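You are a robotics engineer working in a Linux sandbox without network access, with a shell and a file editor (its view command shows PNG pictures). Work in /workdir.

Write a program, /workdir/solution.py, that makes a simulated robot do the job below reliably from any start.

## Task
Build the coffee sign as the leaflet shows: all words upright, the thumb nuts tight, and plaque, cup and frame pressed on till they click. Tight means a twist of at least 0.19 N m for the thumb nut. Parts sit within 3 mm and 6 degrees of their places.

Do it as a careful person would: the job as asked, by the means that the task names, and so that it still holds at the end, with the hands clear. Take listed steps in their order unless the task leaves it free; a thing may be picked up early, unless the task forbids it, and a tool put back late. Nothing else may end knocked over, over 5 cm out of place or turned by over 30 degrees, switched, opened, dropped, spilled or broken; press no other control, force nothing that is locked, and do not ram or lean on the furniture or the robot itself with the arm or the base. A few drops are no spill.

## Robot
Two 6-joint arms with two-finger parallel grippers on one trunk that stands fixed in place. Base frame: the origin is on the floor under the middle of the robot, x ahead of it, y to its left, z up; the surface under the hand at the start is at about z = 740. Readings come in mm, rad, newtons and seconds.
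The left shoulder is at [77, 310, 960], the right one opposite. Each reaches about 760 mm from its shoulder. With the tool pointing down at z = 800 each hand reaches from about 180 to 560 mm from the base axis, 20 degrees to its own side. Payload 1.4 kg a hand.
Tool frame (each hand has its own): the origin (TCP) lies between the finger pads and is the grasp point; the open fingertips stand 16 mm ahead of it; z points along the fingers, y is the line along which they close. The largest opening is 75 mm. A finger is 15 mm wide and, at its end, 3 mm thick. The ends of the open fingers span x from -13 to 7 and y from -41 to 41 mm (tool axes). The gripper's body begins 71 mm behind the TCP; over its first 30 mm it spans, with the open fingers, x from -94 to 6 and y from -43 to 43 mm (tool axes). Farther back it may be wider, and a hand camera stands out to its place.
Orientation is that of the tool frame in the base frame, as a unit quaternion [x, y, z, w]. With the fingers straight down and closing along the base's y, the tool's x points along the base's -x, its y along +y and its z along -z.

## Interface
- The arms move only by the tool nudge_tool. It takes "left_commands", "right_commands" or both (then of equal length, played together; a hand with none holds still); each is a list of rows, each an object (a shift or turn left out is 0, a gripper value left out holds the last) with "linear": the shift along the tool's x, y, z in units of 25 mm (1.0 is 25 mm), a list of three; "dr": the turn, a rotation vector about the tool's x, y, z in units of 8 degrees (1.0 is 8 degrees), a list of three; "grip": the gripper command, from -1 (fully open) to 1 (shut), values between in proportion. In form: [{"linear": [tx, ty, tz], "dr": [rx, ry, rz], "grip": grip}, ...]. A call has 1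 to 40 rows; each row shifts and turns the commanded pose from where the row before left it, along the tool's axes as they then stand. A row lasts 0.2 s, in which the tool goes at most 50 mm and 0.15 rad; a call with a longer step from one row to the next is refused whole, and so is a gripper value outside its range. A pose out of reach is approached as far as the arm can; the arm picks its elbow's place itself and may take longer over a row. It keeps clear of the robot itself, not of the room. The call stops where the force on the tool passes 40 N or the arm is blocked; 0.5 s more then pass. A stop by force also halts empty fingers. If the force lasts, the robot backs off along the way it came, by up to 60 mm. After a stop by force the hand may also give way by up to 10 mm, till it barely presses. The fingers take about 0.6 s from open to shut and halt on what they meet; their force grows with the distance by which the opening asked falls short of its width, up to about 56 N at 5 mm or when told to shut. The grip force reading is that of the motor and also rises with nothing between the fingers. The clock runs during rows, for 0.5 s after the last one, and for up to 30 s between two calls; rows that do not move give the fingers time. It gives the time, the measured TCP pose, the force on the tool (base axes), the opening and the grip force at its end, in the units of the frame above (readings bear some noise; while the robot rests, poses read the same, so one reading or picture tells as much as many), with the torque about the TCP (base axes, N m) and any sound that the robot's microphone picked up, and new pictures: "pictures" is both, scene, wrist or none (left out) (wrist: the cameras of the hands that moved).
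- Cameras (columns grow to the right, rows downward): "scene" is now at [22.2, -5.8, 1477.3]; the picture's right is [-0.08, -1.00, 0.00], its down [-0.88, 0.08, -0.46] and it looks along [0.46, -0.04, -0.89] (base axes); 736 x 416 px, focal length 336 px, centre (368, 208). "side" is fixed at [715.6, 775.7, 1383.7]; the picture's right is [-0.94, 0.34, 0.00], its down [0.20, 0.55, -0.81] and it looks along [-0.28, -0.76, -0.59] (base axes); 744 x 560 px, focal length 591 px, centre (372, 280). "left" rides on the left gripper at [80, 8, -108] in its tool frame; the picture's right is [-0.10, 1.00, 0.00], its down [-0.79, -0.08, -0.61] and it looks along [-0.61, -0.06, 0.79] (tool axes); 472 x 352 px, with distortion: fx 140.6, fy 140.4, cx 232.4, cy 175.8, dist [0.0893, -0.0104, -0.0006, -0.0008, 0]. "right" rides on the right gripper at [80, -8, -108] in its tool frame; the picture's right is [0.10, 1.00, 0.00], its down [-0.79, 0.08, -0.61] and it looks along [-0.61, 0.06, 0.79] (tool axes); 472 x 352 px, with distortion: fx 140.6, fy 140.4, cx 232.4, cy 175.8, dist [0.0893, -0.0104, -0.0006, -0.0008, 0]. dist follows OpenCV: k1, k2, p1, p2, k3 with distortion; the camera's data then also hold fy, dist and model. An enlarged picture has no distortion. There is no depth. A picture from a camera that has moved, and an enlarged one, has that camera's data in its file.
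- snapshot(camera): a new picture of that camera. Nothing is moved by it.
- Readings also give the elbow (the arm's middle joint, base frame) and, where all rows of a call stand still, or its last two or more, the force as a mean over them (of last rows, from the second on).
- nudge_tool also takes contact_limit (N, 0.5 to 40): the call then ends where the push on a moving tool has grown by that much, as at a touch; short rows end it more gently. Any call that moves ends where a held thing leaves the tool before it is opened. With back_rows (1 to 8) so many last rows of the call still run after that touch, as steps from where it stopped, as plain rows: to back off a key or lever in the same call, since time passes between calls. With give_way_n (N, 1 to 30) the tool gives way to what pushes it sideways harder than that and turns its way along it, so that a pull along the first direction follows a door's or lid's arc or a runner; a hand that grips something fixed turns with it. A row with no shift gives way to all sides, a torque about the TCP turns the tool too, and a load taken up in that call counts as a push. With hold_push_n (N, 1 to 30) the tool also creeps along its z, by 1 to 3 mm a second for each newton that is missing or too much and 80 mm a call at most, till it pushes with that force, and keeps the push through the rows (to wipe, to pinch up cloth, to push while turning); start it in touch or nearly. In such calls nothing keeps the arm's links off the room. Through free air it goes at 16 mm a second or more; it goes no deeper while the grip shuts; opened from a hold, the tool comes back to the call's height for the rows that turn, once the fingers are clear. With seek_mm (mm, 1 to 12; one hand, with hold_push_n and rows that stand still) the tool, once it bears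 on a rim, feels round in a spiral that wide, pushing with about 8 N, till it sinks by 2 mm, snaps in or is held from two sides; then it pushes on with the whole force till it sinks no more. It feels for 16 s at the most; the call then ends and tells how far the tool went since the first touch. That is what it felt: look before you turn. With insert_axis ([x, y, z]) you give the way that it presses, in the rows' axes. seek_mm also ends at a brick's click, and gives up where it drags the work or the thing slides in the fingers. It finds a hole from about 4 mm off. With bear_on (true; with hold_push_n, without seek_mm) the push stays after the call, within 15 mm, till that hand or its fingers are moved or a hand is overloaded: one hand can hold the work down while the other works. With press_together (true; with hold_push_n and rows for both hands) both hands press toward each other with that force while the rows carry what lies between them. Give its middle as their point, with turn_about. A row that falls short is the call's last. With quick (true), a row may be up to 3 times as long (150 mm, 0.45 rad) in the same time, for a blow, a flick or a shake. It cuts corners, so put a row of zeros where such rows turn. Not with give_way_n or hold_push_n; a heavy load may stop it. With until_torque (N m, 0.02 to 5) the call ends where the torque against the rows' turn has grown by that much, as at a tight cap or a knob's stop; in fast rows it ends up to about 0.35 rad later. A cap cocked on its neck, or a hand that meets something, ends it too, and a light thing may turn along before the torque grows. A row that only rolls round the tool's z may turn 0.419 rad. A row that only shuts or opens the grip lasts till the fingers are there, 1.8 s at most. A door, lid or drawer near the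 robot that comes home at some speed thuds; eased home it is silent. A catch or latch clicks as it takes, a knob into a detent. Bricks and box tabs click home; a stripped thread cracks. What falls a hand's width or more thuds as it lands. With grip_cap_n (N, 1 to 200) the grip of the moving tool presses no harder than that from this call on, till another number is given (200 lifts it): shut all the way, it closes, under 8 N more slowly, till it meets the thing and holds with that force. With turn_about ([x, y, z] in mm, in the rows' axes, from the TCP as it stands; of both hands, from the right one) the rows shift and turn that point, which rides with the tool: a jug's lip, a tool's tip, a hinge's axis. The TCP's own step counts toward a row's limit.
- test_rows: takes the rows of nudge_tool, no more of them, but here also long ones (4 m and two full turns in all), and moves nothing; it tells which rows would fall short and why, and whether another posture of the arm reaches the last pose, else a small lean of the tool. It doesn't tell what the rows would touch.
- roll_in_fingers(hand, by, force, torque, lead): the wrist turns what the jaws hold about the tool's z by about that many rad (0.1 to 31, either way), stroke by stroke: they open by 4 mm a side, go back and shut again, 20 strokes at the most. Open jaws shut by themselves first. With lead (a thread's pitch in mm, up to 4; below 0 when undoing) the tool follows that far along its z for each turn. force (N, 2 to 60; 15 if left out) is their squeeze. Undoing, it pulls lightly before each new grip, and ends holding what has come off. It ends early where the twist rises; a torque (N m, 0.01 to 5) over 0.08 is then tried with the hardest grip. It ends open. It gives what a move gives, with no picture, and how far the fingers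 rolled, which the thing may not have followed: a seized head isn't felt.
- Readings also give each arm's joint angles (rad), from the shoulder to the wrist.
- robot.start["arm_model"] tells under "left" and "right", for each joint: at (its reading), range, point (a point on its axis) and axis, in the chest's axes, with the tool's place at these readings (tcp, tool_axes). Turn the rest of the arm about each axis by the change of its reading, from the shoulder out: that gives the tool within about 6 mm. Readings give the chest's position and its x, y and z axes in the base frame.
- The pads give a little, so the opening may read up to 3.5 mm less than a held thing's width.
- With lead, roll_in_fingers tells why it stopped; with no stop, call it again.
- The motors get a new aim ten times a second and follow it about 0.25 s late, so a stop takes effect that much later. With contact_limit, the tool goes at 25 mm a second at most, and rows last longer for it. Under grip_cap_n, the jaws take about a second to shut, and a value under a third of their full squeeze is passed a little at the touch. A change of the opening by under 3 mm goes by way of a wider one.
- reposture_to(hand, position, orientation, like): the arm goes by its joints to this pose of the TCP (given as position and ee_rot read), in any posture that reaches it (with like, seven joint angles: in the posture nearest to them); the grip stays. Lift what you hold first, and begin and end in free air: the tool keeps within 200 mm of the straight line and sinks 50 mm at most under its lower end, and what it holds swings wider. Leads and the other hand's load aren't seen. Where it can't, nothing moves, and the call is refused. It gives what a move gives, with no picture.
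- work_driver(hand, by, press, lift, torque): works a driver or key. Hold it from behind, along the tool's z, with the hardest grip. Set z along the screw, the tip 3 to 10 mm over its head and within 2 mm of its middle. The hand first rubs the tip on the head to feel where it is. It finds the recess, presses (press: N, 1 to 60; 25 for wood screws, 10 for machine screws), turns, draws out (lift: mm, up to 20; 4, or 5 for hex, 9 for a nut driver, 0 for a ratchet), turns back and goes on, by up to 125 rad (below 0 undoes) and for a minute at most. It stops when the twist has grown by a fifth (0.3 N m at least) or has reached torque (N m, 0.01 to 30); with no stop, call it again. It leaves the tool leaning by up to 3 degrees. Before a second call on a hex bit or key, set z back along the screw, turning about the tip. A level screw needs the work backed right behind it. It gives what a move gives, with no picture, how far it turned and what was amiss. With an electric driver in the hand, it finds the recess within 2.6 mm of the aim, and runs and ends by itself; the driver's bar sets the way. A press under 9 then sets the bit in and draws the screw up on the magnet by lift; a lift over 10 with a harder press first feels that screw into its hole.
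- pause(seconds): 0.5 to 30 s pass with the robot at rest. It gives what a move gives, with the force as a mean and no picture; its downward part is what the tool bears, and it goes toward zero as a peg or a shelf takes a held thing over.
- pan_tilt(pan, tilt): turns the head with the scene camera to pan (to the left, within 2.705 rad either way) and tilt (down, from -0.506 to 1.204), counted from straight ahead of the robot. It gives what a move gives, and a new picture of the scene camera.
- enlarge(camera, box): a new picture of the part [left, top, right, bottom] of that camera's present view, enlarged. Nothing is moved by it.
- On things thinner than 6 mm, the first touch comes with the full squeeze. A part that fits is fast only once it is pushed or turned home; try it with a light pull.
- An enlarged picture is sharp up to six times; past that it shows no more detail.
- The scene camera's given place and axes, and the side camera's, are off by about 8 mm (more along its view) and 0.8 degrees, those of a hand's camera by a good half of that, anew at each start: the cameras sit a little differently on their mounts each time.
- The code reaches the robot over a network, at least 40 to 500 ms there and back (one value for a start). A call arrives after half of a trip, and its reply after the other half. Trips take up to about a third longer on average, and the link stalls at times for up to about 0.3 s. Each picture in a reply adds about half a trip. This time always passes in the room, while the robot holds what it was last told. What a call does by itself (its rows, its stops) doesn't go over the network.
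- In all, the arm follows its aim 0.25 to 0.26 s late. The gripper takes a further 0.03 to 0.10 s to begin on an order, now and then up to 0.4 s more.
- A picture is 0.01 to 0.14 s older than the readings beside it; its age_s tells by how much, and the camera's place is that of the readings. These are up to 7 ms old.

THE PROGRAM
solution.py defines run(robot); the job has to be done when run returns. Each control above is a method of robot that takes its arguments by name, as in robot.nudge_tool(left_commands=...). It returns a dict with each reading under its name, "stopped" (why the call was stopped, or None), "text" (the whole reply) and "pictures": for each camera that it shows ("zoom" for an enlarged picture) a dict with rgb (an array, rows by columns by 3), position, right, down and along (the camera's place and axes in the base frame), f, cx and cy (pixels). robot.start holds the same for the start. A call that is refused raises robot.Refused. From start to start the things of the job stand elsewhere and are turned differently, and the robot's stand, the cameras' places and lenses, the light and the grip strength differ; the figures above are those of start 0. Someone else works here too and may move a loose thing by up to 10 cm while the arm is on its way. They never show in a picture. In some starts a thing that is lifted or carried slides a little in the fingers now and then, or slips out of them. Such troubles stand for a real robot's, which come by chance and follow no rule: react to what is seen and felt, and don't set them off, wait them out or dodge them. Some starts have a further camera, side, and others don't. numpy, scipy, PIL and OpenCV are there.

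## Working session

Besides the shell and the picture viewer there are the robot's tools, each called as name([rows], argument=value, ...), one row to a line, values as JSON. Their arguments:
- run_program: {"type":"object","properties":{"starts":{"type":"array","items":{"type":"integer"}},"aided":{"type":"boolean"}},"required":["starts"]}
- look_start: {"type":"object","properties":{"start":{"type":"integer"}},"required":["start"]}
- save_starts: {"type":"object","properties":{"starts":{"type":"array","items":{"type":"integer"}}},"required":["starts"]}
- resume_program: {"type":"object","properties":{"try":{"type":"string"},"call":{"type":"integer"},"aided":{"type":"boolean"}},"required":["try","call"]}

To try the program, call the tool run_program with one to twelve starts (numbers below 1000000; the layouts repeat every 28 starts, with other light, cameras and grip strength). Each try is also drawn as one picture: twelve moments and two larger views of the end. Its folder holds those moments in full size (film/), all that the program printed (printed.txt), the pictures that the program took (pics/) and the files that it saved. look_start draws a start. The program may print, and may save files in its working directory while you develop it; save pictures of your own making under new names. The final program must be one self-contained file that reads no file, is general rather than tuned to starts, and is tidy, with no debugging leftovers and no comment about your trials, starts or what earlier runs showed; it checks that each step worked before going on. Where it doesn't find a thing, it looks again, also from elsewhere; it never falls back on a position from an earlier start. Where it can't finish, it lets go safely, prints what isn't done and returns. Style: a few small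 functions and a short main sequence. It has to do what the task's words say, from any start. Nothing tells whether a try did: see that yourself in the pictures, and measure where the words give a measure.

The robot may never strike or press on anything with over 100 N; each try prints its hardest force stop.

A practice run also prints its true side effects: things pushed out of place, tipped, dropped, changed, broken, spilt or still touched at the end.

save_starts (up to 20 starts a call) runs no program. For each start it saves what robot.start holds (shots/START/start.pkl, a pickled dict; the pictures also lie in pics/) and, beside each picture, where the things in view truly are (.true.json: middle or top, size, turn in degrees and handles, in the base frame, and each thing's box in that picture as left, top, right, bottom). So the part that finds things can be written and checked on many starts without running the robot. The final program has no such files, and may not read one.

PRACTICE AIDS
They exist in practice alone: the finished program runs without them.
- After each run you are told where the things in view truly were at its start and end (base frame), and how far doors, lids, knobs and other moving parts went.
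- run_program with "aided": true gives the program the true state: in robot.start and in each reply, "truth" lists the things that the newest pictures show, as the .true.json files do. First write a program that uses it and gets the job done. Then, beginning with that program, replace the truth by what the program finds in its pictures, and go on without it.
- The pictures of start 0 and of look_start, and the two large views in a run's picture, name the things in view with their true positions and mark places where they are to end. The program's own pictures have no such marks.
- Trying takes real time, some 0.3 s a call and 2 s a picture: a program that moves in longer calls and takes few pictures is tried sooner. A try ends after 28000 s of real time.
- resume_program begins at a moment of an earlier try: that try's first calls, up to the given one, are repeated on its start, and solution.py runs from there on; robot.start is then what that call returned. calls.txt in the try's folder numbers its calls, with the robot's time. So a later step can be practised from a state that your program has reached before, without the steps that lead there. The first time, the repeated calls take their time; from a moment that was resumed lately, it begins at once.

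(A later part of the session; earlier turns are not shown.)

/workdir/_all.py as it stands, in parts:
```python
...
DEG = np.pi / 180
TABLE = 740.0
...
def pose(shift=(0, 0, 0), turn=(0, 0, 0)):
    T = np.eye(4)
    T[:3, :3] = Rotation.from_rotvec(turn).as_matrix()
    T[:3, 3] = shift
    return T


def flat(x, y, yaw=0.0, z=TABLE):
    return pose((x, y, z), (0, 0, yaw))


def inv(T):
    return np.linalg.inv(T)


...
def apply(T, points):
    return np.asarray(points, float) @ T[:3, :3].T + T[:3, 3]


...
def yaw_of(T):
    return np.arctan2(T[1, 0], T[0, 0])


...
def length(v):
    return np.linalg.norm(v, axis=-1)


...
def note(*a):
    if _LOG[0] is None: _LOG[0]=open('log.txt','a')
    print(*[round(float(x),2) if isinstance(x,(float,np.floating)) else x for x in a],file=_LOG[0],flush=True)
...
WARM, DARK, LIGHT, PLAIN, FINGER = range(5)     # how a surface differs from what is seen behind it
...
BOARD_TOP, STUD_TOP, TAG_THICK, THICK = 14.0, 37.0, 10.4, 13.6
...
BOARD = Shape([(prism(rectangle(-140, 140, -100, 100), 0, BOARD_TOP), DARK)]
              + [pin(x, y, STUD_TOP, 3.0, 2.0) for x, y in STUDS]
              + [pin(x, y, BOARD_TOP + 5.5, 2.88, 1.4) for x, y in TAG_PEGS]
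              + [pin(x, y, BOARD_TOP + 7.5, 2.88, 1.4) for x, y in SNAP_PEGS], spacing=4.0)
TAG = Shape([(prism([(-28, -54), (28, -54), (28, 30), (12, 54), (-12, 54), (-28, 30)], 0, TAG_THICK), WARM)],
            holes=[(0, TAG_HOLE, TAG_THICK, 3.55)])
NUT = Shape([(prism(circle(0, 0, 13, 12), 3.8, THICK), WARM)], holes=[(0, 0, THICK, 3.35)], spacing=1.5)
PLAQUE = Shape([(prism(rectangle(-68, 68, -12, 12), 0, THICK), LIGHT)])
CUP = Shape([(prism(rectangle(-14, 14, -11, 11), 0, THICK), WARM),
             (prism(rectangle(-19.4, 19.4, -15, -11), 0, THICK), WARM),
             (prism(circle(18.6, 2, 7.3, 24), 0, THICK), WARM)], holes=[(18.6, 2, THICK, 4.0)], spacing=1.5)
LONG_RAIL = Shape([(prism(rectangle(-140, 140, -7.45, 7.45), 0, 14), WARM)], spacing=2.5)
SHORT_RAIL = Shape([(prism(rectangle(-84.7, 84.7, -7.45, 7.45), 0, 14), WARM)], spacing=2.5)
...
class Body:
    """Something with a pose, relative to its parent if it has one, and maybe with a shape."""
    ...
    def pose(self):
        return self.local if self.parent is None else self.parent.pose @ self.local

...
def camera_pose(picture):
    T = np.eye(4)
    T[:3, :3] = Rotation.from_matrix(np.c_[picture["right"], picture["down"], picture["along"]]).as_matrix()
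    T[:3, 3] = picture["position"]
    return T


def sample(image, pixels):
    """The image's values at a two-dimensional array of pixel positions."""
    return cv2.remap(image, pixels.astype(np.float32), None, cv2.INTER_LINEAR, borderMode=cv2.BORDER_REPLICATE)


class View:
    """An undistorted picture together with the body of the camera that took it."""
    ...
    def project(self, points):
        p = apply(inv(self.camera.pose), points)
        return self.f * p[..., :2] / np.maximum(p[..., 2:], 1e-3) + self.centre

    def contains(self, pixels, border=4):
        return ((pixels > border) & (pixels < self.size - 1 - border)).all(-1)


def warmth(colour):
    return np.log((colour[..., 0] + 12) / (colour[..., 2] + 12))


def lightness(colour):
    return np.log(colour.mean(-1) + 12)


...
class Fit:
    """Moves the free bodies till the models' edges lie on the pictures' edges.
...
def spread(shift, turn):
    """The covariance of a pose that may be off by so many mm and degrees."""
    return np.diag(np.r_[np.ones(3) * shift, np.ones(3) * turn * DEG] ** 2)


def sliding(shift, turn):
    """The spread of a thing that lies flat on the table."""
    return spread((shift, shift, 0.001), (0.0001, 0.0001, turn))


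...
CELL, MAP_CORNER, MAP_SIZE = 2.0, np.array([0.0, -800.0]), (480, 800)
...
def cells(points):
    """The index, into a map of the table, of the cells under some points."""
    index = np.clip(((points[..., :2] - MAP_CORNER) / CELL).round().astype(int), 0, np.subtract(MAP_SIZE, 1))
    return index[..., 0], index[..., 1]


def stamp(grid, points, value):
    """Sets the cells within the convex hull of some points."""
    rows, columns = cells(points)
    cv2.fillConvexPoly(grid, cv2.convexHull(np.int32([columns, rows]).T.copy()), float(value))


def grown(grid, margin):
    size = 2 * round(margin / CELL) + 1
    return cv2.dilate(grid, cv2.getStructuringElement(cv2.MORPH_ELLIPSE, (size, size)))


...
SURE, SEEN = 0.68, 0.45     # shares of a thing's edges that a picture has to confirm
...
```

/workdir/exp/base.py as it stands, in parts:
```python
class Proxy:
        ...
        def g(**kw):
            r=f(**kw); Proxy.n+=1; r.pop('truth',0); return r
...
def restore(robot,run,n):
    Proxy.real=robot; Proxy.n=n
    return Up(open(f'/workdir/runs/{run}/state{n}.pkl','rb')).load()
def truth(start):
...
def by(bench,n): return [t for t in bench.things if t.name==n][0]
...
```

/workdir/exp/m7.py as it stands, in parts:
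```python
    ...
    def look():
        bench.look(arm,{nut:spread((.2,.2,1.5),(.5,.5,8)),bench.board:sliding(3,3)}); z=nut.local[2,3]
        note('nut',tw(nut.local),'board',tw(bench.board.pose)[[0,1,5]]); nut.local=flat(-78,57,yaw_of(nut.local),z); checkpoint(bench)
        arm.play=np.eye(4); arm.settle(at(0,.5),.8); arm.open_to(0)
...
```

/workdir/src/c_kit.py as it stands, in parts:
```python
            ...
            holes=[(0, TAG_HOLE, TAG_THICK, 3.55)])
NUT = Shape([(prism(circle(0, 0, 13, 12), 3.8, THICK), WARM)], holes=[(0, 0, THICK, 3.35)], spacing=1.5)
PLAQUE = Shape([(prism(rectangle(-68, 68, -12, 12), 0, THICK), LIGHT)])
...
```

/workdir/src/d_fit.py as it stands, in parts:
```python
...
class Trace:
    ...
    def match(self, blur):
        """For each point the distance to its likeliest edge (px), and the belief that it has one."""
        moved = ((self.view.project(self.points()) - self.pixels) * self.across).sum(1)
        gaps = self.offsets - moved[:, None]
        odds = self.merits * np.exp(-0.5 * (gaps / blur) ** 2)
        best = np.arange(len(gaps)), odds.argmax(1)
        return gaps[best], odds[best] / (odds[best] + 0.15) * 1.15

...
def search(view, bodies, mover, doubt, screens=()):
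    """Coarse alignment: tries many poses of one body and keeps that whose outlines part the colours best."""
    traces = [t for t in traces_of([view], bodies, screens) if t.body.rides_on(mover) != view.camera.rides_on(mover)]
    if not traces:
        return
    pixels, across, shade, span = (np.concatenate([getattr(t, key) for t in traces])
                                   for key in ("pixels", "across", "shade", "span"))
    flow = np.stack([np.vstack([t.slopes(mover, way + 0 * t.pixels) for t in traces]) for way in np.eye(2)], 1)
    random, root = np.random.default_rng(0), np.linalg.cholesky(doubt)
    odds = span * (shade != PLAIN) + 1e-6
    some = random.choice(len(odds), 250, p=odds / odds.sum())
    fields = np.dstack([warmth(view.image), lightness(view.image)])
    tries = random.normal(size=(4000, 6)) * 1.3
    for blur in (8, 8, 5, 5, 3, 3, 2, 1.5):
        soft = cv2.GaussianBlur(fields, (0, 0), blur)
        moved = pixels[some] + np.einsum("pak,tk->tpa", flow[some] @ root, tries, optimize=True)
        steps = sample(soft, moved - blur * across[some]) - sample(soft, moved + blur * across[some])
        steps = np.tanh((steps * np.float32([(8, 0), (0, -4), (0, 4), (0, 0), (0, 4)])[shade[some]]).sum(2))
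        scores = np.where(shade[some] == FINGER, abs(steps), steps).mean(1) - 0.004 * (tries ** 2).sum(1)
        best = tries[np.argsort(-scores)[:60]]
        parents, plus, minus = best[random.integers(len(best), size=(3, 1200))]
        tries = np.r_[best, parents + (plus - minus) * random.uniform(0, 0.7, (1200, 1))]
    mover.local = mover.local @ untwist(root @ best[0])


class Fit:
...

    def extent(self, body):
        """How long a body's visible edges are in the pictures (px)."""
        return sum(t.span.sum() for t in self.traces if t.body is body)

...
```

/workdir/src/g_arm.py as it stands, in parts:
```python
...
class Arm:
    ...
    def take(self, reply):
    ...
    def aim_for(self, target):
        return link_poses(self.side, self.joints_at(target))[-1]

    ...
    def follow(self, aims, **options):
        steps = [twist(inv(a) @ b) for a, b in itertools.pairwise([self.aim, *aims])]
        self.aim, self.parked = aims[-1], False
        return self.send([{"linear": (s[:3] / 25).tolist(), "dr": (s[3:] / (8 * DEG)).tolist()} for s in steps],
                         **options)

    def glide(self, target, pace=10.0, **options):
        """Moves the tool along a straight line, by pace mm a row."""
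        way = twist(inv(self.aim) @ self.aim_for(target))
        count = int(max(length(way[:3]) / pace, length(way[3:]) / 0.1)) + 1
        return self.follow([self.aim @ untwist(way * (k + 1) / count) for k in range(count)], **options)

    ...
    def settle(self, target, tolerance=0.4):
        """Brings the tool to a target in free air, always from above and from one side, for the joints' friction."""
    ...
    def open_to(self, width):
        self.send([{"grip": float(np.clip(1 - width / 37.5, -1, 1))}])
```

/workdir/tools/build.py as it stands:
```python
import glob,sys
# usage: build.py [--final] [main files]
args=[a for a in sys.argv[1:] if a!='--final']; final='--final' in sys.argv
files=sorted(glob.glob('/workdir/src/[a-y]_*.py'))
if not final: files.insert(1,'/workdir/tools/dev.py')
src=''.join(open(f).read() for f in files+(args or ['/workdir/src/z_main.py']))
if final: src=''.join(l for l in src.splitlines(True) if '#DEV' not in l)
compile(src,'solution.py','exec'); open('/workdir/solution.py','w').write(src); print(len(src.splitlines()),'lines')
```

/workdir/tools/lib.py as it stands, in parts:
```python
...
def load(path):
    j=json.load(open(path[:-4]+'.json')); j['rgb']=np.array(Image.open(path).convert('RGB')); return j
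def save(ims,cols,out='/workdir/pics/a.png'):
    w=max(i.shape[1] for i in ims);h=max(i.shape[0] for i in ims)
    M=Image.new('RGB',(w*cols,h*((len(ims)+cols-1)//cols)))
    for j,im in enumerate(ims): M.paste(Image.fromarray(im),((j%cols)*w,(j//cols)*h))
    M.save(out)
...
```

```bash
cd /workdir && cat tools/lib.py tools/mock.py; ls runs/005_start0/pics; cat runs/005_start0/pics/*zoom.json | head -c 700; tail -12 runs/005_start0/calls.txt
```

```text
import glob,json,pickle,sys,os
_f=sorted(glob.glob('/workdir/src/[a-y]_*.py')); _f.insert(1,'/workdir/tools/dev.py'); src=''.join(open(f).read() for f in _f)
exec(compile(src,'/workdir/_all.py','exec')); open('/workdir/_all.py','w').write(src)
_LOG[0]=sys.stdout
from PIL import Image
np.set_printoptions(precision=2,suppress=True,linewidth=200)
def load(path):
    j=json.load(open(path[:-4]+'.json')); j['rgb']=np.array(Image.open(path).convert('RGB')); return j
def save(ims,cols,out='/workdir/pics/a.png'):
    w=max(i.shape[1] for i in ims);h=max(i.shape[0] for i in ims)
    M=Image.new('RGB',(w*cols,h*((len(ims)+cols-1)//cols)))
    for j,im in enumerate(ims): M.paste(Image.fromarray(im),((j%cols)*w,(j//cols)*h))
    M.save(out)
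def tw(T):
    t=twist(T); t[3:]/=DEG; return t
SH={'sign board':BOARD,'letter tag':TAG,'long frame rail':LONG_RAIL,'short frame rail':SHORT_RAIL,'word plaque':PLAQUE,'cup ornament':CUP,'thumb nut':NUT}
def truth(start):
    th={}
    for f in glob.glob(f'/workdir/shots/{start%28}/pics/*.true.json'):
        for t in json.load(open(f))['things']: th[(t['name'],tuple(t['centre']))]=t
    out=[]
    for (n,c),t in sorted(th.items()):
        if n in SH:
            T=flat(c[0],c[1],(t['yaw']+(90 if n.startswith('short') else 0))*DEG)
            if n.startswith('cup'): T=T@pose((-3.8,2,0))
            out.append(Body(T,SH[n],name=n))
    return out
class Fake:
    Refused=KeyError
    def __init__(s,st):
        s.start=pickle.load(open(f'/workdir/shots/{st%28}/start.pkl','rb')); s.r={k:v for k,v in s.start.items() if k!='pictures'}; s.n=0; s.rows=0; s.worst=9
        s.T={h:pose(s.r[h+'_position'],Rotation.from_quat(s.r[h+'_ee_rot']).as_rotvec()) for h in('left','right')}
    def nudge_tool(s,**kw):
        s.n+=1; s.r=dict(s.r,stopped=None,text='')
        for h,side in(('left',1),('right',-1)):
            arm=s.bench.arms[side<0]
            for row in kw.get(h+'_commands',[]):
                s.rows+=1; l=np.array(row.get('linear',[0,0,0]))*25; r=np.array(row.get('dr',[0,0,0]))*8*DEG; assert length(l)<50 and length(r)<.15,(l,r)
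                s.T[h]=s.T[h]@pose(l,r); s.worst=min(s.worst,leeway(joints_for(side,s.T[h])))
                if 'grip' in row:
                    w=(1-row['grip'])*37.5
                    if w==0:
                        tip=apply(s.T[h],(0,0,12)); near=[t for t in s.bench.things if any((f@np.r_[apply(inv(t.pose),tip),1]).max()<1 for f in t.shape.faces)]
                        if near: w=max(GRIPS[t.shape].width for t in near)
                    s.r[h+'_opening']=w
            s.r[h+'_position']=s.T[h][:3,3]; s.r[h+'_ee_rot']=Rotation.from_matrix(s.T[h][:3,:3]).as_quat(); s.r[h+'_ft_force']=[0,0,0]
            if arm.held:
                z=(s.T[h]@arm.held.local)[2,3]-TABLE; d=(31 if arm.held.shape is NUT else 14)-z
                if d>0: s.r[h+'_ft_force']=[0,0,d*8]; s.r['text']='heard: snap'
        return s.r
def mock_bench(st):
    r=Fake(st); b=r.bench=Bench(r); b.things=truth(st); b.board=[t for t in b.things if t.shape is BOARD][0]
    g=np.zeros(MAP_SIZE,np.uint8); stamp(g,np.vstack([apply(t.pose,t.shape.corners) for t in b.things]),1); b.tabletop=grown(g,10)>0; b.tabletop[300:]=0
    b.look=lambda *a,**k:None
    return b
000_left.json
000_left.png
000_right.json
000_right.png
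000_scene.json
000_scene.png
000_side.json
000_side.png
003_scene.json
003_scene.png
004_zoom.json
004_zoom.png
005_zoom.json
005_zoom.png
006_zoom.json
006_zoom.png
007_zoom.json
007_zoom.png
008_zoom.json
008_zoom.png
009_zoom.json
009_zoom.png
{"position": [27.3, -0.1, 1481.9], "right": [-0.0008, -1.0, 0.0], "down": [-0.8564, 0.0007, -0.5163], "along": [0.5163, -0.0004, -0.8564], "f": 1225.5, "cx": 980.1, "cy": 368.3, "age_s": 0.025}{"position": [27.3, -0.1, 1481.9], "right": [-0.0008, -1.0, 0.0], "down": [-0.8564, 0.0007, -0.5163], "along": [0.5163, -0.0004, -0.8564], "f": 1225.5, "cx": 980.1, "cy": 0.3, "age_s": 0.034}{"position": [27.3, -0.1, 1481.9], "right": [-0.0008, -1.0, 0.0], "down": [-0.8564, 0.0007, -0.5163], "along": [0.5163, -0.0004, -0.8564], "f": 1225.5, "cx": 331.6, "cy": 368.3, "age_s": 0.043}{"position": [27.3, -0.1, 1481.9], "right": [-0.0008, -1.0, 0.0], "down": [-0.8564, 0.0007, -0.5163], "along": [0.5163, -0.1 1.3 s reposture_to
2 3.4 s reposture_to
3 4.8 s pan_tilt
4 5.2 s enlarge
5 5.6 s enlarge
6 6.0 s enlarge
7 6.4 s enlarge
8 6.8 s enlarge
9 7.2 s enlarge
```

```bash
cd /workdir && cat > exp/d1.py <<'EOF'
exec(open('/workdir/tools/lib.py').read())
def tiles(run):
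    ps=[load(f) for f in sorted(glob.glob(f'/workdir/runs/{run}/pics/*zoom.png'))[:6]]
    head=Body(camera_pose(ps[0])); return head,[View(p,head) for p in ps]
def mosaic(views,z):
    pts=np.dstack([*(np.indices(MAP_SIZE)*CELL+MAP_CORNER[:,None,None]),np.full(MAP_SIZE,z)])
    im=np.zeros((*MAP_SIZE,3),np.float32)
    for v in views:
        px=v.project(pts); m=v.contains(px,1); im[m]=sample(cv2.GaussianBlur(v.image,(0,0),1),px)[m]
    return im
if __name__=='__main__':
    out=[]
    for s in (0,1,5,10):
        head,views=tiles(f'005_start{s}'); im=mosaic(views,TABLE+12)[70:420,50:750][::-1,::-1]
        w=warmth(im); out+=[np.uint8(im),cv2.applyColorMap(np.uint8(np.clip((w+.4)*180,0,255)),cv2.COLORMAP_TURBO)[...,::-1].copy()]
    save(out,2,'/tmp/m.png')
EOF
OMP_NUM_THREADS=1 python3 exp/d1.py
```

```text
(no output)
```

View /tmp/m.png

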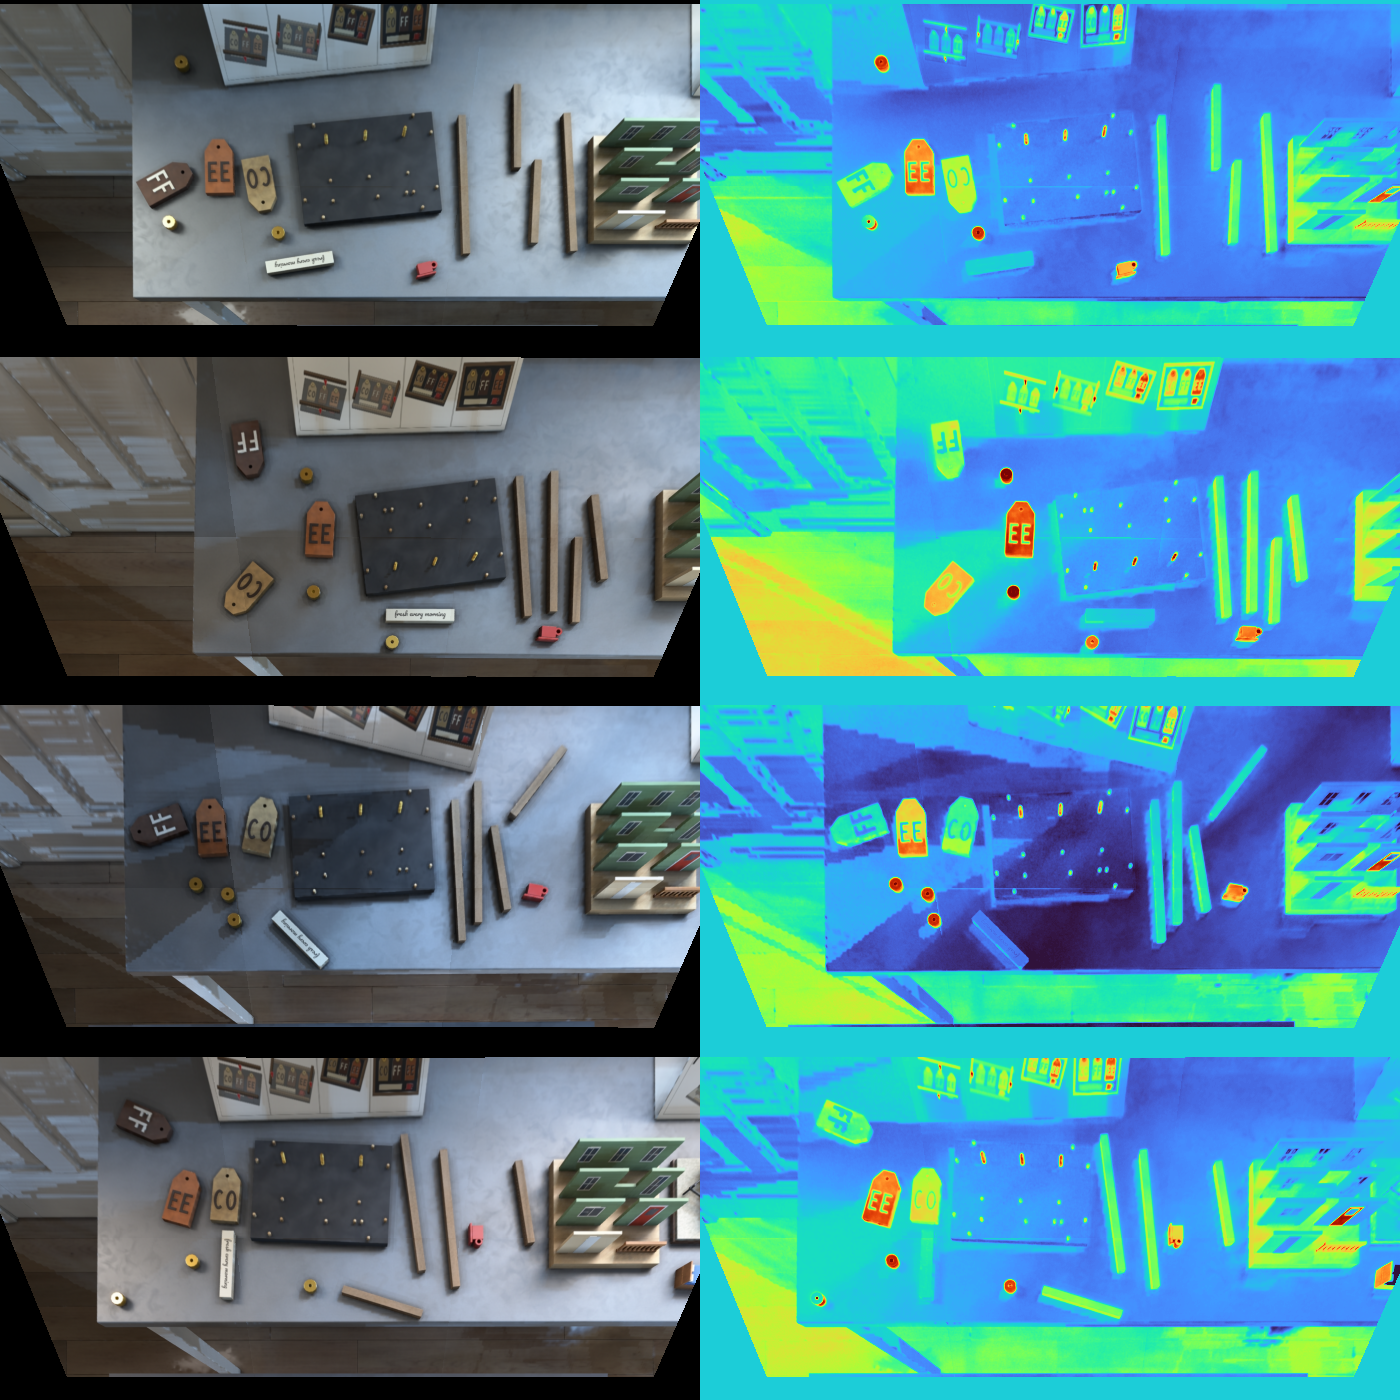

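```bash
cd /workdir && cat > src/i_find.py <<'EOF'
# ---------------------------------------------------------------- finding things

def colours_at(views, points):
    """The colours that the views show at a two-dimensional array of points, and where any view shows them."""
    image, shown = np.zeros(points.shape, np.float32), np.zeros(points.shape[:2], bool)
    for view in views:
        pixels = view.project(points)
        inside = view.contains(pixels, 1)
        image[inside], shown[inside] = sample(view.image, pixels)[inside], True
    return image, shown


class Overview:
    """Pictures from above, joined into maps of edges and of what stands out from the table."""

    def __init__(self, views, height=THICK):
        ground = np.moveaxis(np.indices(MAP_SIZE), 0, -1) * CELL + MAP_CORNER
        image, shown = colours_at(views, np.dstack([ground, np.full(MAP_SIZE, TABLE + height)]))
        self.views, image, shown = views, cv2.GaussianBlur(image, (0, 0), 0.7), ndimage.minimum_filter(shown, 7)
        dx, dy = np.gradient(np.log(image + 12), axis=(0, 1))
        slopes = np.float32([length(dx * np.cos(a) + dy * np.sin(a)) * shown for a in np.arange(12) * np.pi / 12])
        self.contrast = slopes.max(0)
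        self.edges = np.tanh(np.maximum(np.roll(slopes, 6, axis=0) - slopes, 0) / 0.08)
        warm, light = warmth(image), lightness(image)
        self.warm = np.clip((warm - ndimage.grey_opening(warm, 37) - 0.04) / 0.1, 0, 1)
        self.light = np.clip((light - ndimage.uniform_filter(light, 31)) / 0.15, 0, 1)

    def guesses(self, shape, area):
        """Poses within an area at which the outline of a shape's top lies on edges, the likeliest first."""
        rim = np.flatnonzero((shape.upper[:, 2] > 0.99) & (abs(shape.lower[:, 2]) < 0.1) & (shape.solid >= 0))
        rim = rim[np.linspace(0, len(rim) - 1, 36).astype(int)]
        fill = {BOARD: 1 - self.light, PLAQUE: self.light, NUT: np.maximum(self.warm, self.light)}.get(shape, self.warm)
        (rows, columns), pad = ndimage.find_objects(np.uint8(area))[0], 90
        maps = np.pad([*self.edges, fill], ((0, 0), (pad, pad), (pad, pad)))

        def mean_under(points, layers):
            shifts = (points[:, :2] / CELL).round().astype(int) + pad
            return sum(maps[k, i:, j:][rows, columns] for k, (i, j) in zip(layers, shifts)) / len(shifts)

        scores, yaws = np.zeros((2, *MAP_SIZE), np.float32)
        for yaw in np.arange(0, np.pi * (2 if shape in (TAG, CUP) else 1), 3.2 / length(shape.outline).max()):
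            points, steps = (apply(flat(0, 0, yaw, 0), vectors[rim]) for vectors in (shape.points, shape.steps))
            ways = (np.arctan2(steps[:, 1], steps[:, 0]) * 12 / np.pi).round().astype(int) % 12
            score = mean_under(points, ways) * (0.3 + mean_under(0.7 * points[::4], [-1] * 9))
            yaws[rows, columns][score > scores[rows, columns]] = yaw
            scores[rows, columns] = np.maximum(scores[rows, columns], score)
        peaks = np.argwhere((scores == ndimage.maximum_filter(scores, 9)) & (scores > 0.3) & area)
        peaks = peaks[np.argsort(-scores[tuple(peaks.T)])]
        return [flat(*(peak * CELL + MAP_CORNER), yaws[tuple(peak)]) for peak in peaks]

    def find(self, shape, count, area, known):
        """The poses of up to so many things of one shape that lie within an area, apart from the known things."""
        free, found = area & ~footprints(known), []
        guesses = self.guesses(shape, free)[:3 if shape is BOARD else 4 * count + 6]
        for guess, turn in itertools.product(guesses, {BOARD: (0, 2), TAG: (0, 2), CUP: range(4)}.get(shape, (0,))):
            body = Body(guess @ flat(0, 0, turn * np.pi / 2, 0), shape)
            found.append((Fit(self.views, [body], {body: sliding(4, 8)}, known, reach=7).support(body), body))
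        chosen = []
        self.log = sorted(found, key=lambda pair: -pair[0])  #DEV
        for support, body in sorted(found, key=lambda pair: -pair[0]):
            if support > SEEN and not footprints(known + chosen)[cells(apply(body.pose, 0.6 * shape.points))].any():
                chosen.append(body)
        return [body.pose for body in chosen[:count]]


def footprints(things):
    grid = np.zeros(MAP_SIZE, np.uint8)
    for thing in things:
        stamp(grid, apply(thing.pose, thing.shape.corners), 1)
    return grid > 0


EOF
cat > exp/d2.py <<'EOF'
__name__='x'; exec(open('/workdir/exp/d1.py').read())
NAMES={BOARD:'board',TAG:'tag',LONG_RAIL:'long',SHORT_RAIL:'short',PLAQUE:'plaque',NUT:'nut',CUP:'cup'}
for run in sys.argv[1:]:
    s=int(run.split('start')[1]); head,views=tiles(run); t0=time.time(); ov=Overview(views); tr=truth(s); known=[]; area=np.zeros(MAP_SIZE,bool); area[80:420,70:730]=1
    out=[]
    for shape,n in ((BOARD,1),(TAG,3),(LONG_RAIL,2),(PLAQUE,1),(SHORT_RAIL,2),(CUP,1),(NUT,3)):
        got=ov.find(shape,n,area,known); new=[Body(T,shape) for T in got]
        d=lambda b:min(length((t.pose-b.pose)[:2,3]) for t in tr if t.shape is shape)
        sup=[f'{x:.2f}' + ('' if d(b)<40 else '!!') for x,b in ov.log if any(np.allclose(b.pose,T) for T in got)]
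        wrong=[x for x,b in ov.log if d(b)>40 and not footprints(known)[cells(apply(b.pose,.6*shape.points))].any()]
        out.append(f"{NAMES[shape]} {' '.join(sup)}{'' if len(got)==n else ' MISSING'} ({max(wrong,default=0):.2f})"); known+=new
        if shape is BOARD: Fit(views,known,{head:spread(8,.8),known[0]:sliding(30,3)},reach=8)
    print(s,' | '.join(out),round(time.time()-t0,1))
EOF
OMP_NUM_THREADS=1 python3 exp/d2.py 005_start{0,1,5,10,12,20}
```

```text
0 board 0.67 (0.24) | tag 0.96 0.90 0.87 (0.36) | long 0.46 MISSING (0.33) | plaque 0.74 (0.42) | short  MISSING (0.38) | cup 0.54 (0.48) | nut 0.86 0.50!! MISSING (0.50) 8.9
1 board 0.81 (0.31) | tag  MISSING (0.43) | long 0.70 0.68 (0.62) | plaque 0.73 (0.45) | short 0.81 0.78 (0.39) | cup 0.55!! (0.55) | nut  MISSING (0.35) 9.6
5 board 0.83 (0.40) | tag 0.92 0.92 0.84 (0.42) | long 0.75 0.52 (0.43) | plaque 0.77 (0.50) | short 0.83 0.76 (0.72) | cup 0.85 (0.55) | nut 0.83 0.49 0.48 (0.45) 9.5
10 board 0.56 (0.33) | tag  MISSING (0.37) | long 0.76 0.72 (0.38) | plaque  MISSING (0.36) | short 0.69 0.50 (0.21) | cup 0.50!! (0.50) | nut  MISSING (0.45) 9.3
12 board 0.84 (0.32) | tag 0.98 0.86 0.81 (0.49) | long 0.83 0.79 (0.66) | plaque 0.97 (0.58) | short 0.78 0.77 (0.34) | cup 0.59!! (0.59) | nut 0.88 0.87 0.82 (0.60) 11.0
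20 board 0.62 (0.19) | tag 0.63 MISSING (0.43) | long 0.88 0.69 (0.72) | plaque 0.62!! (0.62) | short  MISSING (0.00) | cup 0.63!! (0.63) | nut 0.50!! 0.47!! MISSING (0.50) 10.6
```

```bash
cd /workdir && sed -i 's/reach=8)$/reach=12); ov=Overview(views); print(tw(inv(camera_pose(load(sorted(glob.glob(f"runs\/{run}\/pics\/*zoom.png"))[0])))@head.pose))/' exp/d2.py && OMP_NUM_THREADS=1 python3 exp/d2.py 005_start{0,1,5,10,12,20}
```

```text
[-0.51 -2.32 -4.59  0.15  0.57 -0.38]
0 board 0.67 (0.24) | tag 0.96 0.89 0.86 (0.45) | long 0.84 0.82 (0.52) | plaque 0.96 (0.51) | short 0.77 0.77 (0.57) | cup 0.91 (0.55) | nut 0.87 0.86 0.84 (0.47) 10.4
[ 0.92 -0.62 -1.72  0.39 -0.98  0.65]
1 board 0.81 (0.31) | tag 0.95 0.92 0.84 (0.63) | long 0.77 0.73 (0.64) | plaque 0.96 (0.61) | short  MISSING (0.00) | cup 0.91 (0.58) | nut 0.88 0.87 0.83 (0.51) 11.6
[-0.33 -1.59 -2.01 -0.39  0.35 -0.23]
5 board 0.83 (0.40) | tag 0.92 0.92 0.84 (0.44) | long 0.76 0.74 (0.46) | plaque 0.78 (0.55) | short 0.75 MISSING (0.34) | cup 0.86 (0.52) | nut 0.89 0.85 0.83 (0.62) 11.4
[ 0.39 -4.06 -8.45  0.46 -0.33  0.2 ]
10 board 0.56 (0.33) | tag 0.92 0.91 0.90 (0.61) | long 0.86 0.81 (0.72) | plaque 0.96 (0.68) | short 0.93 0.69 (0.00) | cup 0.88 (0.57) | nut 0.89 0.83 0.74 (0.49) 10.2
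[-0.11 -5.16 -7.98 -0.68  0.14 -0.1 ]
12 board 0.84 (0.32) | tag 0.98 0.86 0.81 (0.48) | long 0.86 0.79 (0.65) | plaque 0.97 (0.58) | short 0.78 MISSING (0.00) | cup 0.89 (0.51) | nut 0.89 0.87 0.81 (0.51) 10.1
[ 0.19  0.28 -1.61  1.   -0.34  0.25]
20 board 0.62 (0.19) | tag 0.96 0.90 0.86 (0.49) | long 0.96 0.78 (0.70) | plaque 0.98 (0.58) | short 0.88 MISSING (0.17) | cup 0.86 (0.64) | nut 0.91 0.88 0.84 (0.55) 11.8
```

```bash
cd /workdir && python3 - <<'EOF'
p='src/d_fit.py'; s=open(p).read()
s=s.replace('''    def extent(self, body):''','''    def outlined(self, body):
        """The share of a body's outline that shows with the right colours, its four sides counting alike."""
        shares = np.zeros((2, 4))
        for t in self.traces:
            if t.body is body:
                x, y, _ = (body.shape.upper + body.shape.lower)[t.seen].T
                sides, spans = (np.arctan2(y, x) * 2 / np.pi).round().astype(int) % 4, t.span * (t.shade != PLAIN)
                shares += np.bincount(sides, spans * (t.match(1.2)[1] > 0.75), 4), np.bincount(sides, spans, 4)
        return (shares[0] / (shares[1] + 1)).mean()

    def extent(self, body):''')
s=s.replace("[(8, 0), (0, -4), (0, 4), (0, 0), (0, 4)]","[(8, 0), (0, -4), (6, 4), (0, 0), (0, 4)]")
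open(p,'w').write(s)
p='src/c_kit.py'; s=open(p).read()
s=s.replace("3.8, THICK), WARM)]","3.8, THICK), LIGHT)]")
open(p,'w').write(s)
p='src/i_find.py'; s=open(p).read()
a=s.index("    def find(self"); b=s.index("def footprints(")
s=s[:a]+'''    def find(self, shape, count, area, known):
        """The poses of up to so many things of one shape that lie within an area, apart from the known things."""
        found, tried = [], []
        for guess in self.guesses(shape, area & ~footprints(known, 8)):
            if len(tried) < (2 if shape is BOARD else 3 * count + 5) and not footprints(tried, 4)[cells(guess[:, 3])]:
                tried.append(Body(guess, shape))
                for turn in {BOARD: (0, 2), TAG: (0, 2), CUP: range(4)}.get(shape, (0,)):
                    body = Body(guess @ flat(0, 0, turn * np.pi / 2, 0), shape)
                    fit = Fit(self.views, [body], {body: sliding(6, 8)}, known, reach=10)
                    found.append(((fit.support(body) + fit.outlined(body)) / 2, body))
        chosen = []
        self.log = sorted(found, key=lambda pair: -pair[0])  #DEV
        for score, body in sorted(found, key=lambda pair: -pair[0]):
            if score > SEEN and not footprints(known + chosen)[cells(apply(body.pose, 0.6 * shape.points))].any():
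                chosen.append(body)
        return [body.pose for body in chosen[:count]]


def footprints(things, margin=0):
    grid = np.zeros(MAP_SIZE, np.uint8)
    for thing in things:
        stamp(grid, apply(thing.pose, thing.shape.corners), 1)
    return grown(grid, margin) > 0


'''
s=s.replace('''        rim = rim[np.linspace(0, len(rim) - 1, 36).astype(int)]
''','''        sparse = np.cumsum(1 / (shape.lower[rim] @ shape.lower[rim].T > 0.8).sum(1) ** 0.6)
        rim = rim[np.searchsorted(sparse, np.linspace(0, sparse[-1], 36))]
''')
open(p,'w').write(s)
EOF
sed -i 's/; print(tw.*$//' exp/d2.py; OMP_NUM_THREADS=1 python3 exp/d2.py 005_start{0,1,5} & OMP_NUM_THREADS=1 python3 exp/d2.py 005_start{10,12,20}; wait
```

```text
0 board 0.63 (0.12) | tag 0.96 0.86 0.85 (0.48) | long 0.83 0.79 (0.30) | plaque 0.96 (0.55) | short 0.79 0.75 (0.52) | cup 0.92 (0.58) | nut 0.91 0.88 0.85 (0.57) 12.6
1 board 0.77 (0.13) | tag 0.97 0.92 0.78 (0.62) | long 0.77 0.69 (0.34) | plaque 0.96 (0.39) | short 0.82 0.81 (0.48) | cup 0.90 (0.56) | nut 0.89 0.86 0.81 (0.55) 12.7
5 board 0.79 (0.22) | tag 0.94 0.94 0.80 (0.46) | long 0.70 0.63 (0.32) | plaque 0.81 (0.51) | short 0.77 0.68 (0.39) | cup 0.85 (0.45) | nut 0.88 0.83 0.83 (0.63) 9.5
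10 board 0.46 (0.20) | tag 0.93 0.88 0.84 (0.49) | long 0.83 0.54 (0.38) | plaque 0.92 (0.58) | short 0.91 0.69 (0.47) | cup 0.88 (0.59) | nut 0.90 0.88 0.83 (0.55) 13.1
12 board 0.81 (0.24) | tag 0.98 0.84 0.81 (0.46) | long 0.83 0.78 (0.39) | plaque 0.98 (0.57) | short 0.78 0.75 (0.38) | cup 0.90 (0.48) | nut 0.86 0.84 0.82 (0.52) 13.6
20 board 0.55 (0.11) | tag 0.95 0.91 0.86 (0.53) | long 0.93 0.76 (0.41) | plaque 0.96 (0.48) | short 0.95 0.88 (0.49) | cup 0.84 (0.63) | nut 0.92 0.87 0.85 (0.55) 9.1
```

```bash
cd /workdir && cat > exp/d3.py <<'EOF'
__name__='x'; exec(open('/workdir/exp/d1.py').read())
P=[];ims=[]
for s in (0,1,5,10,12,20):
    head,views=tiles(f'005_start{s}'); tr=truth(s)
    Fit(views,tr,{head:spread(8,.8)},reach=30); Fit(views,tr,{head:spread(8,.8),**{b:sliding(1,1) for b in tr}},reach=5)
    for t in tr:
        if t.shape is PLAQUE:
            x,y=np.meshgrid(np.arange(-64,64.1,.5),np.arange(11,-11.1,-.5)); im,_=colours_at(views,apply(t.pose,np.dstack([x,y,0*x+THICK]))); l=lightness(im); P.append(np.clip(np.median(l)-l,0,1))
        if t.shape is TAG:
            x,y=np.meshgrid(np.arange(-25,25),np.arange(-45,25)); im,_=colours_at(views,apply(t.pose,np.dstack([x,y,0*x+TAG_THICK]))); l=lightness(im); m=np.median(im,(0,1)); print(s,round(l.mean()-np.median(l),2),round(m[0]/m[1],2),end=' | ')
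    print()
    ov=Overview(views); ims.append(np.uint8(np.clip(np.dstack([ov.contrast*1000]*3),0,255))[70:420,50:750][::-1,::-1].copy())
m=np.mean(P,0); d=m-m[::-1,::-1]; g=cv2.GaussianBlur(d,(0,0),2.5)
pk=np.argwhere((g==ndimage.maximum_filter(g,11))&(g>.1)); print(sorted([(round(g[i,j],2),j/2-64,11-i/2) for i,j in pk])[::-1])
save(ims[:4]+[cv2.resize(np.uint8(np.dstack([np.vstack([255-255*m,128-127*d])]*3)),None,fx=2.7,fy=2.7)],2,'/tmp/m.png')
EOF
OMP_NUM_THREADS=1 python3 exp/d3.py
```

```text
0 -0.13 1.12 | 0 0.17 1.22 | 0 -0.1 1.48 | 
1 -0.15 1.25 | 1 -0.07 1.67 | 1 0.16 1.2 | 
5 -0.01 1.54 | 5 -0.05 1.03 | 5 0.19 1.12 | 
10 -0.09 1.6 | 10 -0.13 1.19 | 10 0.16 1.2 | 
12 -0.09 1.39 | 12 -0.12 1.02 | 12 0.2 1.05 | 
20 -0.12 1.58 | 20 -0.17 1.2 | 20 0.17 1.26 | 
[(0.44, 23.0, 0.5), (0.38, -28.0, 3.0), (0.35, -8.0, -1.0), (0.33, 3.0, -4.5), (0.27, -49.0, -5.0), (0.19, 42.5, 2.0), (0.18, 31.0, -0.5), (0.17, 36.0, -2.0), (0.16, -39.0, -1.5), (0.16, -45.5, -0.5), (0.14, 38.0, 5.0), (0.14, 12.0, 2.0), (0.12, 1.0, 2.0), (0.12, -18.5, -2.0), (0.12, -32.0, -2.5), (0.1, 47.0, -2.0)]
```

View /tmp/m.png

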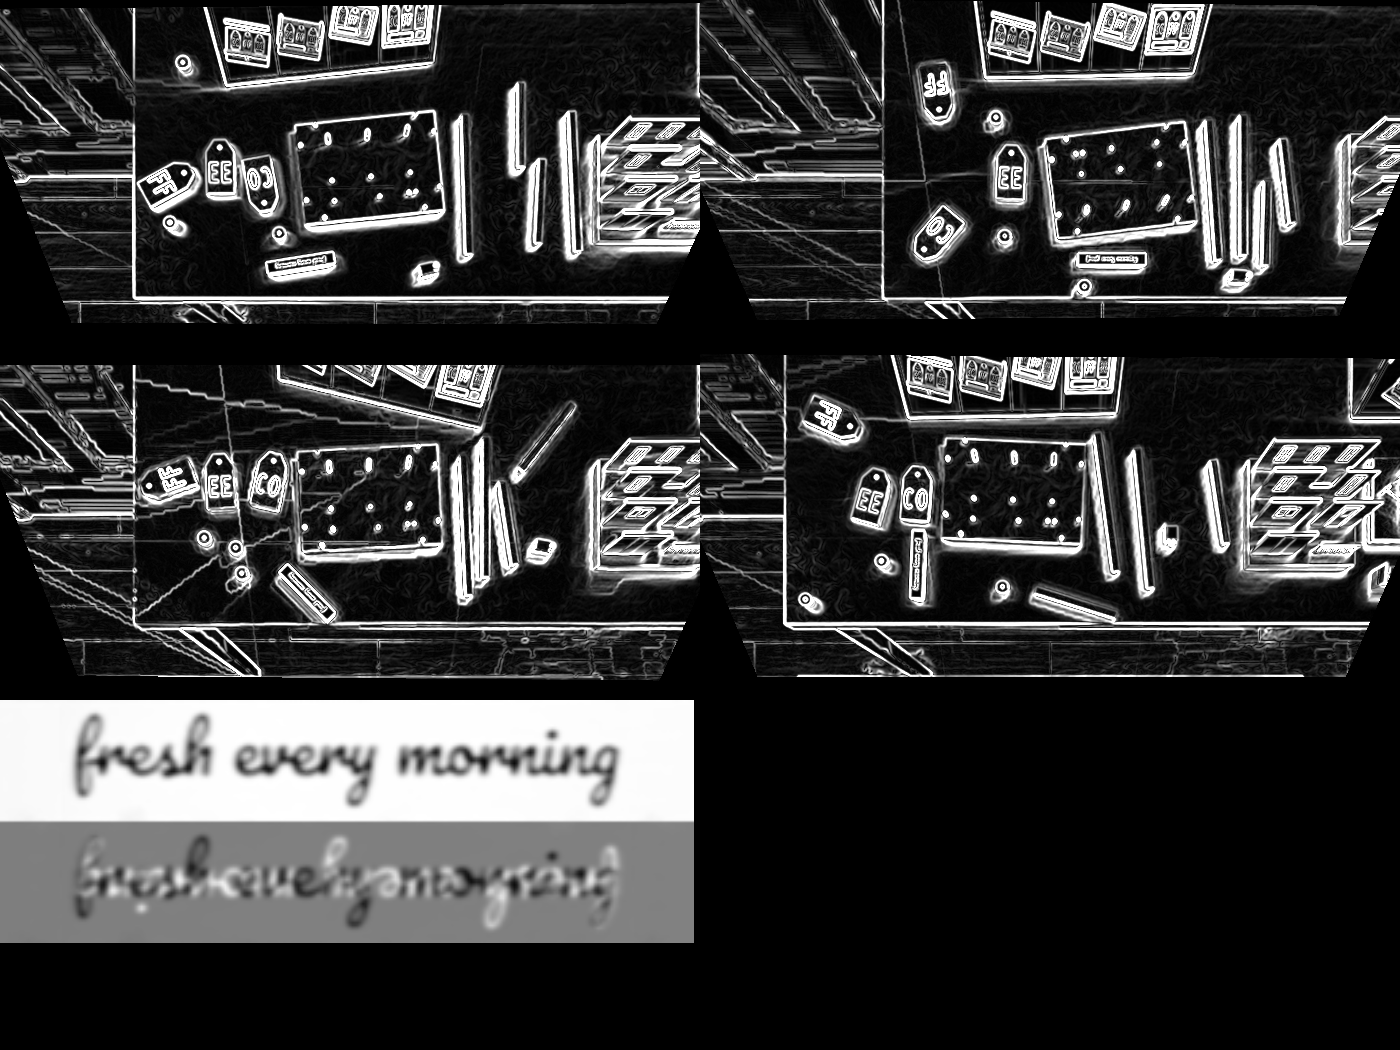

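```bash
cd /workdir && grep -B2 -A1 "^2:0.6" runs/017_start8/log.txt | cut -c1-100; tail -1 runs/017_start8/calls.txt; head -2 runs/017_start8/calls.txt;  python3 -c "
import json;print([t for t in json.load(open('shots/8/pics/000_scene.true.json'))['things'] if 'nut' in t['name']][0])"
```

```text
nut [-77.97  56.96  25.15   0.47   0.05 160.1 ] board [452.78  64.16 -98.38]
== checkpoint 238  204 s
2:0.6/0.12 4:2.4/0.19 6:4.2/0.26 8:5.9/0.23 10:7.9/0.26 12:9.8/0.29 14:11.7/0.31 16:13.5/0.41 18:15.
 look left #18 [-0.43  0.19  0.76 -0.1  -0.2   0.04] board0:0.87 nut0:0.91
304 531.9 s nudge_tool
1 3.9 s nudge_tool
2 8.0 s nudge_tool
{'name': 'thumb nut', 'centre': [296.0, 278.0, 747.0], 'size': [26.0, 25.0, 14.0], 'yaw': 26.0, 'tilt': 0, 'foot_top_z': [740.0, 754.0], 'box': [249, 300, 260, 311]}
```

```bash
cd /workdir && cat > exp/m10.py <<'EOF'
def run(robot):
    bench=restore(robot,'017_start8',238)
    arm=bench.arms[0]; nut=by(bench,'nut0'); arm.take(robot.start)
    def tr(tag):
        r=robot.snapshot(camera='left'); t=r['truth']; t=t['things'] if isinstance(t,dict) else t
        note(tag,'hand',yaw_of(arm.read)/DEG,[(x['name'][-5:],x['yaw'],x['centre']) for x in t if x['name']=='sign board' or (x['name']=='thumb nut' and x['centre'][2]>760)],arm.torque[2],float(arm.opening))
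    def turn(limit,step=3):
        C=pose(nut.pose[:3,3]); out=[]
        for k in range(14):
            arm.follow([arm.aim_for(C@flat(0,0,-step*(k+1)*DEG,0)@inv(C)@S[0])]); out.append(f"{yaw_of(arm.read)/DEG:.1f}/{arm.torque[2]:.2f}")
            if arm.torque[2]>limit: break
        note(' '.join(out))
    S=[0]; arm.open_to(42); tr('start'); arm.glide(arm.tool.pose)
    for limit in (.38,.38,.42,.5):
        bench.look(arm,{nut:spread((.2,.2,1.5),(.5,.5,8)),bench.board:sliding(3,3)})
        S[0]=arm.tool.pose.copy(); S[0][:2,3]+=nut.pose[:2,3]-apply(S[0],(1,0,11))[:2]; arm.settle(S[0],.8); arm.open_to(0); tr('gripped')
        turn(limit); tr('turned'); arm.open_to(42); tr('opened'); robot.pause(seconds=5); tr('later')
EOF
python3 tools/build.py exp/base.py exp/m10.py
```

```text
1146 lines
```

resume_program(try="017_start8", call=238, aided=true)

```text
start 8: the program ran to its end; ended at 540 s after 77 calls; force stops 0; side effects: cs tag1 is still touched; picture: runs/019_start8/film.png
truly, at the start (base frame, mm): sign board middle [444.0, 61.0, 758.0], turned -96.0 degrees; letter tag middle [540.0, 259.0, 745.0], turned -90.0 degrees; letter tag middle [320.0, 468.0, 745.0], turned -95.0 degrees; letter tag middle [596.0, 396.0, 745.0], turned -74.0 degrees; long frame rail middle [458.0, -124.0, 747.0], turned 175.0 degrees; short frame rail middle [480.0, -231.0, 747.0], turned -95.0 degrees; long frame rail middle [496.0, -186.0, 747.0], turned 3.0 degrees; short frame rail middle [550.0, -293.0, 747.0], turned 99.0 degrees; word plaque middle [274.0, 108.0, 747.0], turned -68.0 degrees; cup ornament middle [347.0, -326.0, 747.0], turned 63.0 degrees; thumb nut middle [296.0, 278.0, 747.0], turned 26.0 degrees; thumb nut middle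 [360.0, 340.0, 747.0], turned -103.0 degrees; thumb nut middle [506.0, 346.0, 747.0], turned 74.0 degrees; partition wall middle [331.0, -443.0, 783.0], turned -90.0 degrees; end wall middle [386.0, -443.0, 787.0], turned -90.0 degrees; leaflet middle [727.0, 116.0, 873.0], turned -87.0 degrees
truly, at the end (base frame, mm): sign board middle [453.0, 66.0, 758.0], turned -99.0 degrees; letter tag middle [540.0, 259.0, 745.0], turned -90.0 degrees; letter tag middle [484.0, 140.0, 759.0], turned -99.0 degrees; letter tag middle [596.0, 396.0, 745.0], turned -74.0 degrees; long frame rail middle [458.0, -124.0, 747.0], turned 175.0 degrees; short frame rail middle [480.0, -231.0, 747.0], turned -95.0 degrees; long frame rail middle [496.0, -186.0, 747.0], turned 3.0 degrees; short frame rail middle [550.0, -293.0, 747.0], turned 99.0 degrees; word plaque middle [274.0, 108.0, 747.0], turned -68.0 degrees; cup ornament middle [347.0, -326.0, 747.0], turned 63.0 degrees; thumb nut middle [522.0, 134.0, 772.0], turned -54.0 degrees; thumb nut middle [360.0, 340.0, 747.0], turned -103.0 degrees; leaflet middle [727.0, 116.0, 873.0], turned -87.0 degrees; partition wall middle [331.0, -443.0, 783.0], turned -90.0 degrees; porch railing middle [331.0, -557.0, 767.0], turned -90.0 degrees; model bed middle [281.0, -675.0, 758.0], turned -95.0 degrees
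```

```bash
cd /workdir; tools/lg 019_start8 look | tr -d "'()"
```

```text
start hand -111.24 [board, -99.0, [451.0, 65.0, 758.0], b nut, 43.0, [520.0, 133.0, 772.0]] 0.01 41.8
gripped hand -110.93 [board, -99.0, [452.0, 65.0, 759.0], b nut, 43.0, [520.0, 133.0, 772.0]] 0.06 24.1
-112.7/0.13 -115.6/0.20 -118.5/0.30 -121.0/0.27 -123.8/0.47
turned hand -123.75 [board, -99.0, [452.0, 65.0, 758.0], b nut, 30.0, [520.0, 133.0, 772.0]] 0.47 24.1
opened hand -125.72 [board, -99.0, [452.0, 65.0, 758.0], b nut, 30.0, [520.0, 133.0, 772.0]] 0.02 42.6
later hand -125.72 [board, -99.0, [452.0, 65.0, 758.0], b nut, 30.0, [520.0, 133.0, 772.0]] 0.02 42.6
gripped hand -125.82 [board, -99.0, [452.0, 65.0, 758.0], b nut, 30.0, [520.0, 133.0, 772.0]] 0.1 24.5
-126.7/0.28 -129.4/0.39
turned hand -129.43 [board, -99.0, [453.0, 65.0, 758.0], b nut, 26.0, [522.0, 133.0, 772.0]] 0.39 24.5
opened hand -131.35 [board, -99.0, [453.0, 65.0, 758.0], b nut, 26.0, [522.0, 133.0, 772.0]] 0.01 41.3
later hand -131.35 [board, -99.0, [453.0, 65.0, 758.0], b nut, 26.0, [522.0, 133.0, 772.0]] 0.01 41.3
gripped hand -131.73 [board, -99.0, [453.0, 65.0, 758.0], b nut, 26.0, [522.0, 133.0, 772.0]] 0.01 24.9
-134.0/0.13 -136.6/0.12 -139.7/0.11 -142.5/0.10 -145.6/0.16 -148.5/0.13 -151.5/0.07 -154.4/0.13 -157.1/0.18 -160.3/0.15 -163.2/0.19 -166.1/0.11 -169.1/0.16 -172.0/0.16
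turned hand -172.02 [board, -99.0, [453.0, 65.0, 758.0], b nut, -14.0, [522.0, 133.0, 772.0]] 0.16 24.9
opened hand -171.73 [board, -99.0, [453.0, 65.0, 758.0], b nut, -14.0, [522.0, 133.0, 772.0]] -0.05 41.6
later hand -171.73 [board, -99.0, [453.0, 65.0, 758.0], b nut, -14.0, [522.0, 133.0, 772.0]] -0.05 41.6
gripped hand -171.94 [board, -99.0, [453.0, 66.0, 758.0], b nut, -14.0, [522.0, 134.0, 772.0]] 0.01 25.1
-174.1/0.09 -176.9/0.18 -179.4/0.16 177.3/0.18 174.3/0.24 171.4/0.20 168.4/0.17 165.5/0.19 162.9/0.24 159.6/0.25 156.5/0.22 153.6/0.22 150.6/0.17 147.8/0.28
turned hand 147.78 [board, -99.0, [453.0, 66.0, 758.0], b nut, -54.0, [522.0, 134.0, 772.0]] 0.28 25.1
opened hand 146.72 [board, -99.0, [453.0, 66.0, 758.0], b nut, -54.0, [522.0, 134.0, 772.0]] 0.04 41.5
later hand 146.72 [board, -99.0, [453.0, 66.0, 758.0], b nut, -54.0, [522.0, 134.0, 772.0]] 0.04 41.5
```

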